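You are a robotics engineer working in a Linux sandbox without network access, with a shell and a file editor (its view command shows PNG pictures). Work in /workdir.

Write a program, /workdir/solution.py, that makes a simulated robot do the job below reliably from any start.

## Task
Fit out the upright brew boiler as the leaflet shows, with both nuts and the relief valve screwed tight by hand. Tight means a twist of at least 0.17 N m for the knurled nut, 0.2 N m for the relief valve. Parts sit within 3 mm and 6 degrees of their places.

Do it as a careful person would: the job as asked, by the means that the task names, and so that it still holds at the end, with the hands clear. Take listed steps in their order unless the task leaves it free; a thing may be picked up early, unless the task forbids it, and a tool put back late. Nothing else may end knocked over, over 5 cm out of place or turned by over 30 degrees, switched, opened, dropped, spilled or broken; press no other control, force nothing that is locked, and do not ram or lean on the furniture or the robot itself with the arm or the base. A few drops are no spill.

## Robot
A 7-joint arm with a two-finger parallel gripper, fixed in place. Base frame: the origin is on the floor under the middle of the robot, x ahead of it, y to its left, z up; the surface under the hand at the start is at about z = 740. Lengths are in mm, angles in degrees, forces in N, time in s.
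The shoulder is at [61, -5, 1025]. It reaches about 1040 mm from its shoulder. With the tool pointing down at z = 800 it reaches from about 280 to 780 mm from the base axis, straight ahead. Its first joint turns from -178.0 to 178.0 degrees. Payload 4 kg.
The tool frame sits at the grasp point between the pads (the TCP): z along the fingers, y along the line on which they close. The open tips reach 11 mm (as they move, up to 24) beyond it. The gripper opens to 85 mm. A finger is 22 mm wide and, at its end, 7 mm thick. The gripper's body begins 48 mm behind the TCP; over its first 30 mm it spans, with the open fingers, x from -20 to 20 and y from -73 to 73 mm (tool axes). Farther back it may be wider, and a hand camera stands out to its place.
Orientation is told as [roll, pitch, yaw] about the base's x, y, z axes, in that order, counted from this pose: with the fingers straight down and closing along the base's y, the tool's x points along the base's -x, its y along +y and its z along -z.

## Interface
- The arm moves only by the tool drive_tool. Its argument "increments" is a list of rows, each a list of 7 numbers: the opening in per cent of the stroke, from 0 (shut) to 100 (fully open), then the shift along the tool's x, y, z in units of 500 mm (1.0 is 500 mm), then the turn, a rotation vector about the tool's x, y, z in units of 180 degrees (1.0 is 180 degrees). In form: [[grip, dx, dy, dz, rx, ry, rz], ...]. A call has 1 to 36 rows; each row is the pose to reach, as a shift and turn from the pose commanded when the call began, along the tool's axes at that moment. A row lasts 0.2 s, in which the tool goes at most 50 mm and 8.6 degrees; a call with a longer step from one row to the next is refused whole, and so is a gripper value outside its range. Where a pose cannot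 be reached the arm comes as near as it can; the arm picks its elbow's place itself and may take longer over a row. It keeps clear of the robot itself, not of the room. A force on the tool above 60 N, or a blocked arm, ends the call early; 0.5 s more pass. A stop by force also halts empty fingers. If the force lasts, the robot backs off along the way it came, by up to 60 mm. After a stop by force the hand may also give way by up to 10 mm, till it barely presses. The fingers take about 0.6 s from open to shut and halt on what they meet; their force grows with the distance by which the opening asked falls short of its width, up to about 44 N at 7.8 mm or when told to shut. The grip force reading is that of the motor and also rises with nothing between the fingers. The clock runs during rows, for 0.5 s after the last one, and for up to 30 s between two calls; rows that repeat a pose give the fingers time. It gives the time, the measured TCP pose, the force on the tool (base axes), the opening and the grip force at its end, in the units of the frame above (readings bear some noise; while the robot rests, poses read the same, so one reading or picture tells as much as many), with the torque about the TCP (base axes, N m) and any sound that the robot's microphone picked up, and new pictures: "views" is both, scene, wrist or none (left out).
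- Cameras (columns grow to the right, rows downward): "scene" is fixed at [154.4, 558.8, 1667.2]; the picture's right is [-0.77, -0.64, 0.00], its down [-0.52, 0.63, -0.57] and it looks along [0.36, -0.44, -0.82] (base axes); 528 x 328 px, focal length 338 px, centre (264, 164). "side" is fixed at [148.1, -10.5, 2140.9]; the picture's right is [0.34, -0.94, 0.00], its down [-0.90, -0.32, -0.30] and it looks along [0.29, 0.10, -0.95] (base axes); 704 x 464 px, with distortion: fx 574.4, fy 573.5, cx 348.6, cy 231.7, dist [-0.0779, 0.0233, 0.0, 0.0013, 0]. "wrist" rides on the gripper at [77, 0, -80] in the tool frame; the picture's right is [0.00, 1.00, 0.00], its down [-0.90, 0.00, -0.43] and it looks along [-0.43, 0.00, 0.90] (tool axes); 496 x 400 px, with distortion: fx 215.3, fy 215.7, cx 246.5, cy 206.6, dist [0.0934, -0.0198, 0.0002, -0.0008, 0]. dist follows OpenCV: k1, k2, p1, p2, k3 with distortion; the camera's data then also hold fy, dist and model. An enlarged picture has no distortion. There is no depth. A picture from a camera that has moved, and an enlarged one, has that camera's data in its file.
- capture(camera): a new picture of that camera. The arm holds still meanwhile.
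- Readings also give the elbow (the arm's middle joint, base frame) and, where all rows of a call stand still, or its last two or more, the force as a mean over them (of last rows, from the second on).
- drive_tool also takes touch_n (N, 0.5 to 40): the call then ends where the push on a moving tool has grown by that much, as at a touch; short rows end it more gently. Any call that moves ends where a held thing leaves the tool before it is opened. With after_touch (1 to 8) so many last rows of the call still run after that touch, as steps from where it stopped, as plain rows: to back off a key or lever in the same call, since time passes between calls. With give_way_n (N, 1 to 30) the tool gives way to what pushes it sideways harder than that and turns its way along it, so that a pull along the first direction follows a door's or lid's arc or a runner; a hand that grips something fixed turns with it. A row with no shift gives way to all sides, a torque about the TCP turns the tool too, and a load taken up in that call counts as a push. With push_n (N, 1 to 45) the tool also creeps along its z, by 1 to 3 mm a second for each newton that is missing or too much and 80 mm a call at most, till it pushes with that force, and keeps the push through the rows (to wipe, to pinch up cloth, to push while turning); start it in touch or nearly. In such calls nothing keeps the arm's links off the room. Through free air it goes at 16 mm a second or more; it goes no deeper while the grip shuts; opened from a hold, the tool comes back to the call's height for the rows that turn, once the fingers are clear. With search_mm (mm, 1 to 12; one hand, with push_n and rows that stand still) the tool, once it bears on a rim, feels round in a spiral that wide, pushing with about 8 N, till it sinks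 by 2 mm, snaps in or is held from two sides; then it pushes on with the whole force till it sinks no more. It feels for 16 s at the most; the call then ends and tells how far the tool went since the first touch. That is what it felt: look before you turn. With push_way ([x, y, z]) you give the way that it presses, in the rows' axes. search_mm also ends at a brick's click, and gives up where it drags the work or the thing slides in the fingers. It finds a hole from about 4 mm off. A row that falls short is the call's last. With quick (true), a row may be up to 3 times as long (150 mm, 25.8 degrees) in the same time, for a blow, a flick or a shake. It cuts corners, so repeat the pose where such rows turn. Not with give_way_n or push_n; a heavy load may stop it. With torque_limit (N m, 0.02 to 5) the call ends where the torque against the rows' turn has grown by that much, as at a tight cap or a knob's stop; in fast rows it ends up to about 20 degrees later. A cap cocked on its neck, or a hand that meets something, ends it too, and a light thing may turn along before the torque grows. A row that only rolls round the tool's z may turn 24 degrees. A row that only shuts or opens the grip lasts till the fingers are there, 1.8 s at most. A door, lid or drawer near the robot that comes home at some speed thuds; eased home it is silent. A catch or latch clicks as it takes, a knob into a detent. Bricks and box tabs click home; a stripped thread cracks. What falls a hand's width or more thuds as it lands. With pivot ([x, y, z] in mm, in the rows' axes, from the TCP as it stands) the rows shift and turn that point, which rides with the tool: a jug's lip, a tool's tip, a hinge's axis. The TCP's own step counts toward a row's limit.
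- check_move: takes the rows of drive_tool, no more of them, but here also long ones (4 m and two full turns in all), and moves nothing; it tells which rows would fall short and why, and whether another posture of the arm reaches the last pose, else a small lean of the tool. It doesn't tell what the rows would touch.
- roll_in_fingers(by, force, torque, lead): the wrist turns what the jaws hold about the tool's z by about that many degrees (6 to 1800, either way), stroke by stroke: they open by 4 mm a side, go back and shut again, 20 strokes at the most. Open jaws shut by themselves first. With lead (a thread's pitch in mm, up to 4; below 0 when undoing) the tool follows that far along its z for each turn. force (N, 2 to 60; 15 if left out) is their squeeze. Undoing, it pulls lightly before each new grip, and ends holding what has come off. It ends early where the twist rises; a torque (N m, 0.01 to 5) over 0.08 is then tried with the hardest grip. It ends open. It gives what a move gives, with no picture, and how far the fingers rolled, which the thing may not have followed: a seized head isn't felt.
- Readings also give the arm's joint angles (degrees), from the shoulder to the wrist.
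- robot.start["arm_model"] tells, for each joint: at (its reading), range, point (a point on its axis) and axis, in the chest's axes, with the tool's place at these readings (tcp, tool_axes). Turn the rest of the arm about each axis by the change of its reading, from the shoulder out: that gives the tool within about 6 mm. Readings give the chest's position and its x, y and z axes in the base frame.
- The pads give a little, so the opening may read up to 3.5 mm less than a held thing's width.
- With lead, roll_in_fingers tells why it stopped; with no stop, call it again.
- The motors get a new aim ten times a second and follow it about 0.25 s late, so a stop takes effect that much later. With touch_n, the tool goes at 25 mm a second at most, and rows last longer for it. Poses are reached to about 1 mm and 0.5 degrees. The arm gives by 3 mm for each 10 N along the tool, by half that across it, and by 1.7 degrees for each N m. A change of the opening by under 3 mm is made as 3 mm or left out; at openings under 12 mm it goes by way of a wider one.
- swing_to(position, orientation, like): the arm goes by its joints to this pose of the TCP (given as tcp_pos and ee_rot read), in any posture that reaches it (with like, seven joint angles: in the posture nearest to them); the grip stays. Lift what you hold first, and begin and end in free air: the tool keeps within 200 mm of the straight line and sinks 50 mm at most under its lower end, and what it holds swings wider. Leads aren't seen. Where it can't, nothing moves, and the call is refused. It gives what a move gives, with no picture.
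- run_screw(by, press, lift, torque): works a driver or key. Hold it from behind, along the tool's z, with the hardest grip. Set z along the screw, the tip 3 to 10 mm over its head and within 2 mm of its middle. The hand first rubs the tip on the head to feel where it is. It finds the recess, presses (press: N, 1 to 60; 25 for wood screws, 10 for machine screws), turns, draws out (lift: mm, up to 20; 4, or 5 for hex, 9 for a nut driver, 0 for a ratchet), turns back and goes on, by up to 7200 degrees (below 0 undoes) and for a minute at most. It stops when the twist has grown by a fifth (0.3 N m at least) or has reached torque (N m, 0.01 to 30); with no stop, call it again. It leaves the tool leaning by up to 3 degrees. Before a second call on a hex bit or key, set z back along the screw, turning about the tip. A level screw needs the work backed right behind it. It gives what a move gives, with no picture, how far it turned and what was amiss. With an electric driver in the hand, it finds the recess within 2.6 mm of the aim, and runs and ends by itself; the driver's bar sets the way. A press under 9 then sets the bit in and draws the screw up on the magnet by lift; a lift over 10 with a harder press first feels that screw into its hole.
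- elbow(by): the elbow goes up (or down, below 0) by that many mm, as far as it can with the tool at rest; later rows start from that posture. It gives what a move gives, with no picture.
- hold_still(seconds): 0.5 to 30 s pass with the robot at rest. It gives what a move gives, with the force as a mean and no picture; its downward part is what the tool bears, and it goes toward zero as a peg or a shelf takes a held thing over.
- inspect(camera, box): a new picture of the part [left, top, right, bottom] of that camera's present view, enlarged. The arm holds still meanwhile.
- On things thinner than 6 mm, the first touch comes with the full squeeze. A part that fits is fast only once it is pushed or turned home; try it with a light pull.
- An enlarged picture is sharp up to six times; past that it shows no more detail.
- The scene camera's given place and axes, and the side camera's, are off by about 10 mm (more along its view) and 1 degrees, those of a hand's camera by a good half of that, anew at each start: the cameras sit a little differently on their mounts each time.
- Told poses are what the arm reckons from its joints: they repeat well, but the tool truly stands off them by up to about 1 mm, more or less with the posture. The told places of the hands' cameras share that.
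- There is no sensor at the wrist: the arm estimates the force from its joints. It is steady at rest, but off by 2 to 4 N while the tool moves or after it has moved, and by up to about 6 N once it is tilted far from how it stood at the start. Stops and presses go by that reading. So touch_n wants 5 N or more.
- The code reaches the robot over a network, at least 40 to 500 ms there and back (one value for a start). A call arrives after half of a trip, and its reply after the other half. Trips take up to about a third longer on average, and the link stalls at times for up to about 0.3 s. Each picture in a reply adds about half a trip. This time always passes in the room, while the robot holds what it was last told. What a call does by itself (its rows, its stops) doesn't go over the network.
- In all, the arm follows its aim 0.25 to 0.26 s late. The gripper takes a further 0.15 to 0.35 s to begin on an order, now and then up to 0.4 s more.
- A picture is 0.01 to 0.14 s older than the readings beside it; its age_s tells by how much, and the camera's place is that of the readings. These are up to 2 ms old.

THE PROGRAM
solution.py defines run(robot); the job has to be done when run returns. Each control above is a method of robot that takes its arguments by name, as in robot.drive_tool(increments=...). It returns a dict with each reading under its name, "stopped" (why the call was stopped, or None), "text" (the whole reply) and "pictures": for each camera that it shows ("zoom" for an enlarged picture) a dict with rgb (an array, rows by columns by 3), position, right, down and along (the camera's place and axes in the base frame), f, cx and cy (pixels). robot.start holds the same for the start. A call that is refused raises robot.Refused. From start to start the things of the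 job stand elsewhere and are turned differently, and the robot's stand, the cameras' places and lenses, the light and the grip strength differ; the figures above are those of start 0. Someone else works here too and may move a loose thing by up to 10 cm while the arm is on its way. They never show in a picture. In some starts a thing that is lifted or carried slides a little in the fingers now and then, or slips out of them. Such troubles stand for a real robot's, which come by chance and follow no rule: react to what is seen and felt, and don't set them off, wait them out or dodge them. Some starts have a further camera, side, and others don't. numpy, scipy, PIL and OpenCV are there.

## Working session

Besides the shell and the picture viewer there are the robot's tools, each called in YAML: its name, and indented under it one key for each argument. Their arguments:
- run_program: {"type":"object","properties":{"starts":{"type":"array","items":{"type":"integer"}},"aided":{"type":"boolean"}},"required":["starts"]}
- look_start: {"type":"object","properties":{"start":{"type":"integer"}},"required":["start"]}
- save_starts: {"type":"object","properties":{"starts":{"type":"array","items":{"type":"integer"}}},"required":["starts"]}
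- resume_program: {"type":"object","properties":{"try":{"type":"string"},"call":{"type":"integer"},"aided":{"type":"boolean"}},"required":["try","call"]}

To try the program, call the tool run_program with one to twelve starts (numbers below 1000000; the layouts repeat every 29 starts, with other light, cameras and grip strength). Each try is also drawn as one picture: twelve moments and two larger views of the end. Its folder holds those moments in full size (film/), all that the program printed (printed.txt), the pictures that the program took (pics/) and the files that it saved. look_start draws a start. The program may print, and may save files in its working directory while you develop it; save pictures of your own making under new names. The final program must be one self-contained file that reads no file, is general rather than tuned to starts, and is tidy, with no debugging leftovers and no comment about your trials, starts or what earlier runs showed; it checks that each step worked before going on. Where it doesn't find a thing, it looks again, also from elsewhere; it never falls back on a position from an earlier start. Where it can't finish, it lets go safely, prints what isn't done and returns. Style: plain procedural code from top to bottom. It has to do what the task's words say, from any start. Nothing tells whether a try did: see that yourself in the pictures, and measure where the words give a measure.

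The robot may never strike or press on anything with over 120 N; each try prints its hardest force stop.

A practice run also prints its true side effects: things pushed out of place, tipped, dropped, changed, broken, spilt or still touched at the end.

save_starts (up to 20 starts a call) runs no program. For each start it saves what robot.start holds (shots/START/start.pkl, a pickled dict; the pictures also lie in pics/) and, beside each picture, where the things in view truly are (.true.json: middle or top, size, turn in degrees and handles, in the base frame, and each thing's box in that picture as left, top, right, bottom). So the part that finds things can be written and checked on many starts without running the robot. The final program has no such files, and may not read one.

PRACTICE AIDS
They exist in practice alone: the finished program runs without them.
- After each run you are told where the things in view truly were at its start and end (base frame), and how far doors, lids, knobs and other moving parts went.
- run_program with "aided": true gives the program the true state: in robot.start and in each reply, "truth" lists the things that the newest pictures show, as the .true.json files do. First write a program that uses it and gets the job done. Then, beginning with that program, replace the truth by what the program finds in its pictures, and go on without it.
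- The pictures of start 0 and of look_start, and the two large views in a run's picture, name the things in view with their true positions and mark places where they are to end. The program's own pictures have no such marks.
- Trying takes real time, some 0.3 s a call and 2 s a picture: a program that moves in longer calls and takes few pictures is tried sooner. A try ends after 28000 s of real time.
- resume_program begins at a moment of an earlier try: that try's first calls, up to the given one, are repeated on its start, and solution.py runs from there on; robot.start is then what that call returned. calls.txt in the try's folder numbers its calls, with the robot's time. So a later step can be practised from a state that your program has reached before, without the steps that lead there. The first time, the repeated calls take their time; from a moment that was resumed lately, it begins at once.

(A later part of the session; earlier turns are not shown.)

run_program:
  starts: [25,26,27,28,78,79,90,95,101,105]

```text
start 25: the program ran to its end; ended at 1185 s after 326 calls; force stops 0; side effects: none; picture: runs/048_start25/film.png
truly, at the start (base frame, mm): upright brew boiler middle [519.0, 44.0, 816.0], turned -89.0 degrees; flange gasket middle [646.0, 372.0, 757.0], turned -103.0 degrees; coiled heating element middle [642.0, -85.0, 790.0], turned 175.0 degrees; thermostat probe middle [529.0, -137.0, 787.0], turned -107.0 degrees; copper washer middle [624.0, 290.0, 757.0], turned -103.0 degrees; knurled nut middle [564.0, 422.0, 754.0], turned -2.0 degrees; knurled nut middle [437.0, 354.0, 746.0], turned -48.0 degrees; relief valve middle [343.0, -12.0, 752.0], turned 57.0 degrees; kitting board middle [472.0, -172.0, 790.0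], turned -107.0 degrees
truly, at the end (base frame, mm): upright brew boiler middle [518.0, 43.0, 816.0], turned -89.0 degrees; flange gasket middle [518.0, 65.0, 867.0], turned 91.0 degrees; coiled heating element middle [518.0, 66.0, 833.0], turned 91.0 degrees; thermostat probe middle [519.0, 65.0, 869.0], turned -118.0 degrees; copper washer middle [520.0, 3.0, 869.0], turned 159.0 degrees; knurled nut middle [482.0, 65.0, 884.0], turned 22.0 degrees; knurled nut middle [554.0, 66.0, 884.0], turned -36.0 degrees; relief valve middle [519.0, 2.0, 895.0], turned 27.0 degrees; kitting board middle [472.0, -172.0, 790.0], turned -107.0 degrees; leaflet middle [855.0, -25.0, 873.0], turned -90.0 degrees
The boiler is fitted out.

start 26: the program ran to its end; ended at 1256 s after 365 calls; force stops 0; side effects: none; picture: runs/048_start26/film.png
truly, at the start (base frame, mm): upright brew boiler middle [650.0, 104.0, 816.0], turned -32.0 degrees; flange gasket middle [668.0, 402.0, 757.0], turned -76.0 degrees; coiled heating element middle [665.0, -295.0, 790.0], turned 9.0 degrees; thermostat probe middle [671.0, -118.0, 787.0], turned -88.0 degrees; copper washer middle [686.0, 319.0, 757.0], turned -76.0 degrees; knurled nut middle [465.0, 377.0, 746.0], turned 58.0 degrees; knurled nut middle [475.0, 103.0, 746.0], turned -153.0 degrees; relief valve middle [477.0, -215.0, 752.0], turned 127.0 degrees; kitting board middle [627.0, -170.0, 790.0], turned -88.0 degrees
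truly, at the end (base frame, mm): upright brew boiler middle [650.0, 104.0, 816.0], turned -32.0 degrees; flange gasket middle [631.0, 116.0, 867.0], turned -32.0 degrees; coiled heating element middle [631.0, 115.0, 833.0], turned -32.0 degrees; thermostat probe middle [631.0, 115.0, 869.0], turned 149.0 degrees; copper washer middle [685.0, 82.0, 869.0], turned 95.0 degrees; knurled nut middle [612.0, 85.0, 884.0], turned 46.0 degrees; knurled nut middle [650.0, 146.0, 884.0], turned -78.0 degrees; relief valve middle [685.0, 82.0, 895.0], turned -156.0 degrees; leaflet middle [926.0, -45.0, 873.0], turned -87.0 degrees; kitting board middle [627.0, -170.0, 790.0], turned -88.0 degrees; kitting board middle [636.0, 348.0, 748.0], turned -76.0 degrees
Trouble with the gasket: the gasket is not seen in its place.
The boiler is fitted out.

start 27: the program ran to its end; ended at 1042 s after 319 calls; force stops 0; side effects: none; picture: runs/048_start27/film.png
truly, at the start (base frame, mm): upright brew boiler middle [622.0, -7.0, 816.0], turned -119.0 degrees; flange gasket middle [616.0, 358.0, 757.0], turned -80.0 degrees; coiled heating element middle [439.0, -27.0, 790.0], turned -93.0 degrees; thermostat probe middle [655.0, -201.0, 787.0], turned -72.0 degrees; copper washer middle [628.0, 273.0, 757.0], turned -80.0 degrees; knurled nut middle [388.0, 243.0, 746.0], turned -127.0 degrees; knurled nut middle [533.0, 140.0, 746.0], turned 179.0 degrees; relief valve middle [398.0, -117.0, 752.0], turned -10.0 degrees; kitting board middle [628.0, -262.0, 790.0], turned -72.0 degrees
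truly, at the end (base frame, mm): upright brew boiler middle [622.0, -7.0, 816.0], turned -119.0 degrees; flange gasket middle [632.0, 12.0, 867.0], turned -119.0 degrees; coiled heating element middle [632.0, 12.0, 833.0], turned -118.0 degrees; thermostat probe middle [632.0, 12.0, 869.0], turned 77.0 degrees; copper washer middle [602.0, -44.0, 869.0], turned 134.0 degrees; knurled nut middle [601.0, 29.0, 884.0], turned 77.0 degrees; knurled nut middle [664.0, -5.0, 884.0], turned -101.0 degrees; relief valve middle [602.0, -43.0, 895.0], turned -168.0 degrees; leaflet middle [896.0, 8.0, 873.0], turned -86.0 degrees; kitting board middle [628.0, -262.0, 790.0], turned -72.0 degrees
The boiler is fitted out.

start 28: the program ran to its end; ended at 1081 s after 362 calls; force stops 0; side effects: none; picture: runs/048_start28/film.png
truly, at the start (base frame, mm): upright brew boiler middle [576.0, 206.0, 816.0], turned -175.0 degrees; flange gasket middle [695.0, 442.0, 757.0], turned -93.0 degrees; coiled heating element middle [708.0, -98.0, 804.0], turned -145.0 degrees; thermostat probe middle [730.0, 23.0, 787.0], turned -100.0 degrees; copper washer middle [687.0, 357.0, 757.0], turned -93.0 degrees; knurled nut middle [480.0, 528.0, 746.0], turned 37.0 degrees; knurled nut middle [575.0, 450.0, 754.0], turned -105.0 degrees; relief valve middle [456.0, 73.0, 752.0], turned -170.0 degrees; kitting board middle [677.0, -18.0, 790.0], turned -100.0 degrees
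truly, at the end (base frame, mm): upright brew boiler middle [576.0, 206.0, 816.0], turned -175.0 degrees; flange gasket middle [598.0, 209.0, 867.0], turned -175.0 degrees; coiled heating element middle [598.0, 209.0, 833.0], turned 4.0 degrees; thermostat probe middle [598.0, 209.0, 869.0], turned 155.0 degrees; copper washer middle [536.0, 203.0, 869.0], turned 92.0 degrees; knurled nut middle [601.0, 172.0, 884.0], turned -115.0 degrees; knurled nut middle [595.0, 244.0, 884.0], turned -72.0 degrees; relief valve middle [535.0, 202.0, 895.0], turned -15.0 degrees; kitting board middle [648.0, 399.0, 748.0], turned -93.0 degrees; kitting board middle [677.0, -18.0, 790.0], turned -100.0 degrees
Trouble with the heating element: no clear way for the hand.
Trouble with the second nut: the second nut is not where it was expected.
The boiler is fitted out.

start 78: the program ran to its end; ended at 1151 s after 335 calls; force stops 0; side effects: none; picture: runs/048_start78/film.png
truly, at the start (base frame, mm): upright brew boiler middle [660.0, 97.0, 816.0], turned -114.0 degrees; flange gasket middle [682.0, 442.0, 757.0], turned -94.0 degrees; coiled heating element middle [566.0, -222.0, 790.0], turned -155.0 degrees; thermostat probe middle [612.0, -63.0, 787.0], turned -86.0 degrees; copper washer middle [672.0, 357.0, 757.0], turned -94.0 degrees; knurled nut middle [616.0, 343.0, 754.0], turned -112.0 degrees; knurled nut middle [707.0, 255.0, 746.0], turned 13.0 degrees; relief valve middle [524.0, -28.0, 758.0], turned 174.0 degrees; kitting board middle [570.0, -116.0, 790.0], turned -86.0 degrees
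truly, at the end (base frame, mm): upright brew boiler middle [659.0, 97.0, 816.0], turned -114.0 degrees; flange gasket middle [668.0, 117.0, 867.0], turned -114.0 degrees; coiled heating element middle [668.0, 117.0, 833.0], turned 66.0 degrees; thermostat probe middle [668.0, 118.0, 869.0], turned 51.0 degrees; copper washer middle [641.0, 60.0, 869.0], turned 70.0 degrees; knurled nut middle [635.0, 132.0, 884.0], turned 146.0 degrees; knurled nut middle [701.0, 102.0, 884.0], turned -65.0 degrees; relief valve middle [642.0, 60.0, 895.0], turned -26.0 degrees; leaflet middle [895.0, 140.0, 873.0], turned -91.0 degrees; kitting board middle [570.0, -116.0, 790.0], turned -86.0 degrees
The boiler is fitted out.

start 79: the program ran to its end; ended at 1025 s after 337 calls; force stops 0; side effects: none; picture: runs/048_start79/film.png
truly, at the start (base frame, mm): upright brew boiler middle [590.0, 29.0, 816.0], turned -134.0 degrees; flange gasket middle [621.0, 300.0, 757.0], turned -118.0 degrees; coiled heating element middle [601.0, -223.0, 790.0], turned -139.0 degrees; thermostat probe middle [508.0, -215.0, 787.0], turned -72.0 degrees; copper washer middle [578.0, 226.0, 757.0], turned -118.0 degrees; knurled nut middle [368.0, 220.0, 746.0], turned -24.0 degrees; knurled nut middle [518.0, 249.0, 754.0], turned -133.0 degrees; relief valve middle [420.0, 51.0, 752.0], turned -87.0 degrees; kitting board middle [481.0, -276.0, 790.0], turned -72.0 degrees
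truly, at the end (base frame, mm): upright brew boiler middle [590.0, 29.0, 816.0], turned -134.0 degrees; flange gasket middle [606.0, 44.0, 867.0], turned 46.0 degrees; coiled heating element middle [606.0, 45.0, 833.0], turned -134.0 degrees; thermostat probe middle [607.0, 45.0, 869.0], turned -118.0 degrees; copper washer middle [562.0, -1.0, 869.0], turned -170.0 degrees; knurled nut middle [631.0, 20.0, 884.0], turned -112.0 degrees; knurled nut middle [579.0, 69.0, 884.0], turned -89.0 degrees; relief valve middle [562.0, -1.0, 895.0], turned 73.0 degrees; leaflet middle [813.0, 50.0, 873.0], turned -90.0 degrees; kitting board middle [481.0, -276.0, 790.0], turned -72.0 degrees; kitting board middle [561.0, 281.0, 748.0], turned -118.0 degrees
The boiler is fitted out.

start 90: the program ran to its end; ended at 955 s after 308 calls; force stops 0; side effects: none; picture: runs/048_start90/film.png
truly, at the start (base frame, mm): upright brew boiler middle [536.0, 217.0, 816.0], turned -2.0 degrees; flange gasket middle [658.0, 469.0, 757.0], turned -97.0 degrees; coiled heating element middle [634.0, 13.0, 790.0], turned -26.0 degrees; thermostat probe middle [645.0, -65.0, 787.0], turned -93.0 degrees; copper washer middle [644.0, 385.0, 757.0], turned -97.0 degrees; knurled nut middle [438.0, 355.0, 746.0], turned 63.0 degrees; knurled nut middle [591.0, 370.0, 754.0], turned -15.0 degrees; relief valve middle [559.0, -109.0, 760.0], turned -45.0 degrees; kitting board middle [598.0, -113.0, 790.0], turned -93.0 degrees
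truly, at the end (base frame, mm): upright brew boiler middle [536.0, 217.0, 816.0], turned -1.0 degrees; flange gasket middle [514.0, 217.0, 867.0], turned 179.0 degrees; coiled heating element middle [514.0, 217.0, 833.0], turned 179.0 degrees; thermostat probe middle [515.0, 217.0, 869.0], turned 148.0 degrees; copper washer middle [577.0, 215.0, 869.0], turned 82.0 degrees; knurled nut middle [515.0, 253.0, 884.0], turned 151.0 degrees; knurled nut middle [513.0, 181.0, 884.0], turned -44.0 degrees; relief valve middle [577.0, 216.0, 895.0], turned -125.0 degrees; leaflet middle [862.0, 267.0, 873.0], turned -95.0 degrees; kitting board middle [609.0, 430.0, 748.0], turned -97.0 degrees
The boiler is fitted out.

start 95: the program ran to its end; ended at 1076 s after 363 calls; force stops 0; side effects: none; picture: runs/048_start95/film.png
truly, at the start (base frame, mm): upright brew boiler middle [534.0, 34.0, 816.0], turned -124.0 degrees; flange gasket middle [662.0, 328.0, 757.0], turned -93.0 degrees; coiled heating element middle [631.0, -179.0, 790.0], turned 27.0 degrees; thermostat probe middle [564.0, -177.0, 787.0], turned -86.0 degrees; copper washer middle [655.0, 244.0, 757.0], turned -93.0 degrees; knurled nut middle [511.0, 285.0, 750.0], turned 68.0 degrees; knurled nut middle [456.0, 238.0, 746.0], turned -151.0 degrees; relief valve middle [340.0, -173.0, 752.0], turned 2.0 degrees; kitting board middle [522.0, -230.0, 790.0], turned -86.0 degrees
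truly, at the end (base frame, mm): upright brew boiler middle [533.0, 34.0, 816.0], turned -124.0 degrees; flange gasket middle [545.0, 53.0, 867.0], turned -124.0 degrees; coiled heating element middle [545.0, 52.0, 833.0], turned -124.0 degrees; thermostat probe middle [545.0, 53.0, 869.0], turned -133.0 degrees; copper washer middle [509.0, 0.0, 869.0], turned -175.0 degrees; knurled nut middle [515.0, 72.0, 884.0], turned 144.0 degrees; knurled nut middle [575.0, 33.0, 884.0], turned -168.0 degrees; relief valve middle [510.0, 0.0, 895.0], turned -38.0 degrees; kitting board middle [522.0, -230.0, 790.0], turned -86.0 degrees; leaflet middle [849.0, -36.0, 873.0], turned -79.0 degrees; kitting board middle [616.0, 285.0, 748.0], turned -93.0 degrees
Trouble with the heating element: the part left the fingers.
The boiler is fitted out.

start 101: the program ran to its end; ended at 1117 s after 375 calls; force stops 0; side effects: none; picture: runs/048_start101/film.png
truly, at the start (base frame, mm): upright brew boiler middle [652.0, 90.0, 816.0], turned 128.0 degrees; flange gasket middle [624.0, 392.0, 757.0], turned -68.0 degrees; coiled heating element middle [479.0, -109.0, 790.0], turned -155.0 degrees; thermostat probe middle [634.0, -210.0, 787.0], turned -114.0 degrees; copper washer middle [653.0, 312.0, 757.0], turned -68.0 degrees; knurled nut middle [511.0, 307.0, 754.0], turned 59.0 degrees; knurled nut middle [532.0, 233.0, 752.0], turned 38.0 degrees; relief valve middle [459.0, -10.0, 752.0], turned 132.0 degrees; kitting board middle [573.0, -237.0, 790.0], turned -114.0 degrees
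truly, at the end (base frame, mm): upright brew boiler middle [652.0, 89.0, 816.0], turned 129.0 degrees; flange gasket middle [666.0, 72.0, 867.0], turned -51.0 degrees; coiled heating element middle [665.0, 72.0, 833.0], turned 129.0 degrees; thermostat probe middle [666.0, 72.0, 869.0], turned -96.0 degrees; copper washer middle [626.0, 122.0, 869.0], turned -177.0 degrees; knurled nut middle [637.0, 50.0, 884.0], turned -175.0 degrees; knurled nut middle [694.0, 94.0, 884.0], turned -161.0 degrees; relief valve middle [626.0, 121.0, 895.0], turned 94.0 degrees; leaflet middle [897.0, 112.0, 873.0], turned -91.0 degrees; kitting board middle [603.0, 333.0, 748.0], turned -67.0 degrees
Trouble with the first nut: the part left the fingers.
Trouble with the second nut: the fingers did not close on the second nut.
The boiler is fitted out.

start 105: the program ran to its end; ended at 1124 s after 362 calls; force stops 0; side effects: none; picture: runs/048_start105/film.png
truly, at the start (base frame, mm): upright brew boiler middle [581.0, 134.0, 816.0], turned -36.0 degrees; flange gasket middle [607.0, 390.0, 757.0], turned -93.0 degrees; coiled heating element middle [575.0, -251.0, 798.0], turned -40.0 degrees; thermostat probe middle [620.0, -96.0, 787.0], turned -69.0 degrees; copper washer middle [600.0, 305.0, 757.0], turned -93.0 degrees; knurled nut middle [507.0, 509.0, 746.0], turned -107.0 degrees; knurled nut middle [379.0, 249.0, 746.0], turned 115.0 degrees; relief valve middle [406.0, 6.0, 752.0], turned -59.0 degrees; kitting board middle [596.0, -159.0, 790.0], turned -69.0 degrees
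truly, at the end (base frame, mm): upright brew boiler middle [581.0, 135.0, 816.0], turned -36.0 degrees; flange gasket middle [563.0, 148.0, 867.0], turned -36.0 degrees; coiled heating element middle [563.0, 148.0, 833.0], turned -35.0 degrees; thermostat probe middle [563.0, 148.0, 869.0], turned -1.0 degrees; copper washer middle [615.0, 111.0, 869.0], turned 60.0 degrees; knurled nut middle [542.0, 118.0, 884.0], turned 162.0 degrees; knurled nut middle [584.0, 177.0, 884.0], turned 112.0 degrees; relief valve middle [614.0, 111.0, 895.0], turned 109.0 degrees; leaflet middle [845.0, 54.0, 873.0], turned -92.0 degrees; kitting board middle [561.0, 347.0, 748.0], turned -93.0 degrees; kitting board middle [597.0, -159.0, 790.0], turned -69.0 degrees
Trouble with the thermostat probe: the part left the fingers.
The boiler is fitted out.
```

```bash
cd /workdir; cmp solution.py tmp/sol_1128.py && echo same; for s in 25 26 27 28 78 79 90 95 101 105; do echo "== $s"; grep -i "roll_in" runs/048_start$s/calls.txt | cut -c1-200 | head -12; done | head -60; ls runs/048_start25
```

```text
same
== 25
105 287.5 s roll_in_fingers
109 361.3 s roll_in_fingers
113 386.3 s roll_in_fingers
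117 420.9 s roll_in_fingers
121 440.0 s roll_in_fingers
164 576.1 s roll_in_fingers
168 651.6 s roll_in_fingers
173 688.8 s roll_in_fingers
177 705.5 s roll_in_fingers
287 965.5 s roll_in_fingers
291 1039.1 s roll_in_fingers
297 1107.2 s roll_in_fingers
== 26
148 334.8 s roll_in_fingers
153 407.6 s roll_in_fingers
157 445.7 s roll_in_fingers
161 466.2 s roll_in_fingers
202 590.9 s roll_in_fingers
208 670.8 s roll_in_fingers
213 740.8 s roll_in_fingers
217 758.2 s roll_in_fingers
324 988.0 s roll_in_fingers
330 1077.4 s roll_in_fingers
334 1161.7 s roll_in_fingers
338 1200.5 s roll_in_fingers
== 27
100 289.4 s roll_in_fingers
103 362.0 s roll_in_fingers
107 387.7 s roll_in_fingers
110 404.9 s roll_in_fingers
152 544.2 s roll_in_fingers
158 620.2 s roll_in_fingers
164 648.2 s roll_in_fingers
168 665.1 s roll_in_fingers
286 943.8 s roll_in_fingers
292 986.3 s roll_in_fingers
298 1006.7 s roll_in_fingers
== 28
124 318.5 s roll_in_fingers
128 390.5 s roll_in_fingers
134 417.2 s roll_in_fingers
138 433.5 s roll_in_fingers
212 634.6 s roll_in_fingers
216 706.1 s roll_in_fingers
220 731.5 s roll_in_fingers
223 746.9 s roll_in_fingers
332 989.2 s roll_in_fingers
336 1029.1 s roll_in_fingers
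341 1049.1 s roll_in_fingers
== 78
111 320.0 s roll_in_fingers
116 393.9 s roll_in_fingers
120 420.2 s roll_in_fingers
125 443.2 s roll_in_fingers
173 594.3 s roll_in_fingers
178 668.8 s roll_in_fingers
183 695.5 s roll_in_fingers
189 742.5 s roll_in_fingers
193 759.6 s roll_in_fingers
calls.txt
film
film.png
pics
printed.txt
solution.py
```

View /workdir/runs/048_start101/film.png

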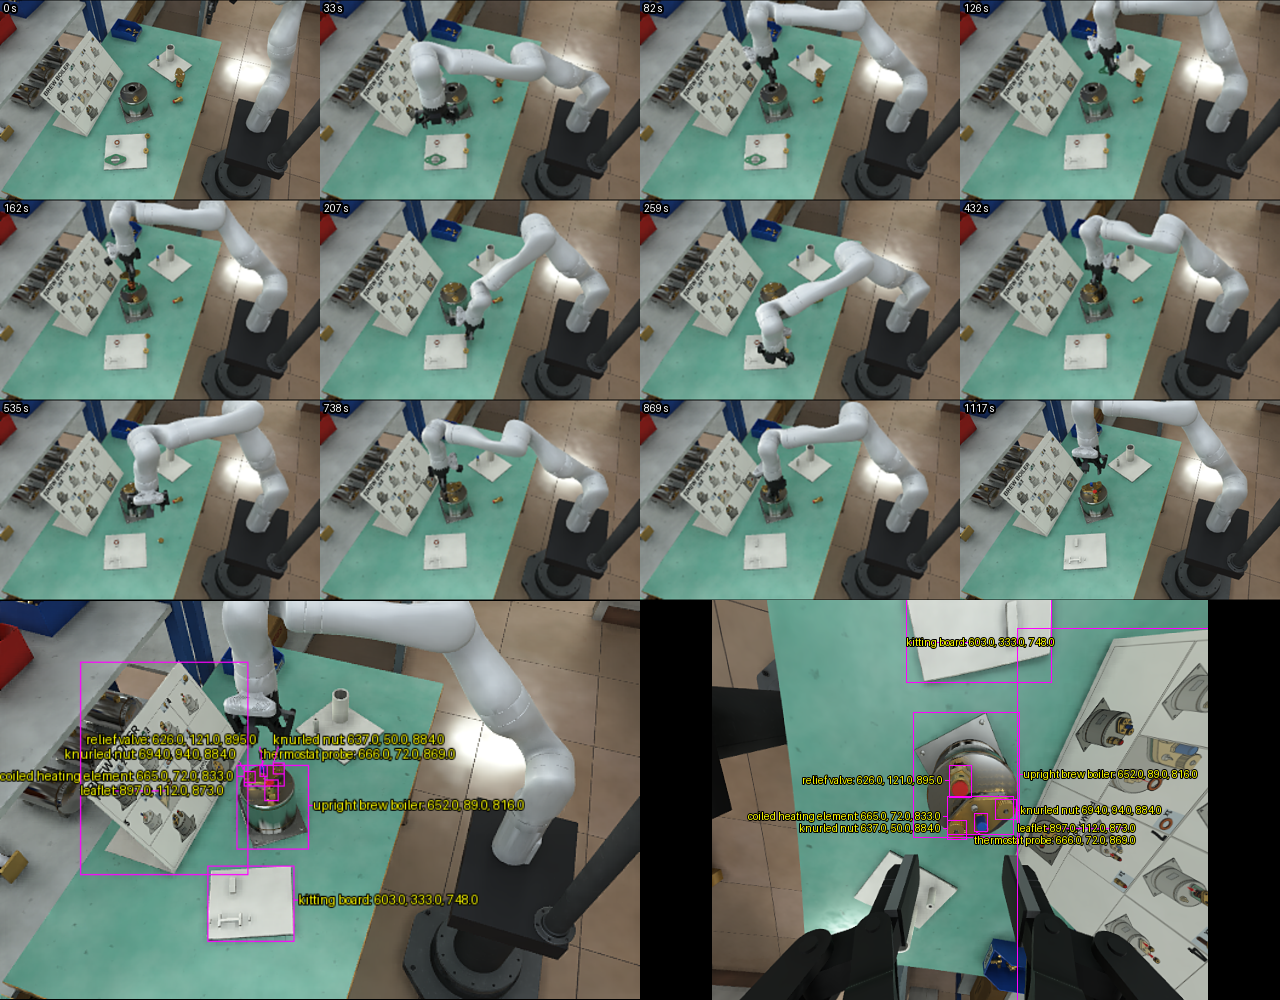

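```bash
cd /workdir; cmp solution.py runs/048_start25/solution.py && echo "identical to the tested file"; grep -n -i "truth\|open(\|pickle\|dev hook\|start [0-9]\|runs/" solution.py; grep -n "^import\|^from" solution.py; wc -l solution.py; cat runs/048_start*/printed.txt | sort | uniq -c
```

```text
identical to the tested file
7:from contextlib import suppress
8:from itertools import product
9:from types import SimpleNamespace
11:import cv2
12:import numpy as np
13:from numpy.linalg import inv, norm
14:from scipy.spatial.transform import Rotation
1800 solution.py
     10 The boiler is fitted out.
      1 Trouble with the first nut: the part left the fingers.
      1 Trouble with the gasket: the gasket is not seen in its place.
      1 Trouble with the heating element: no clear way for the hand.
      1 Trouble with the heating element: the part left the fingers.
      1 Trouble with the second nut: the fingers did not close on the second nut.
      1 Trouble with the second nut: the second nut is not where it was expected.
      1 Trouble with the thermostat probe: the part left the fingers.
```

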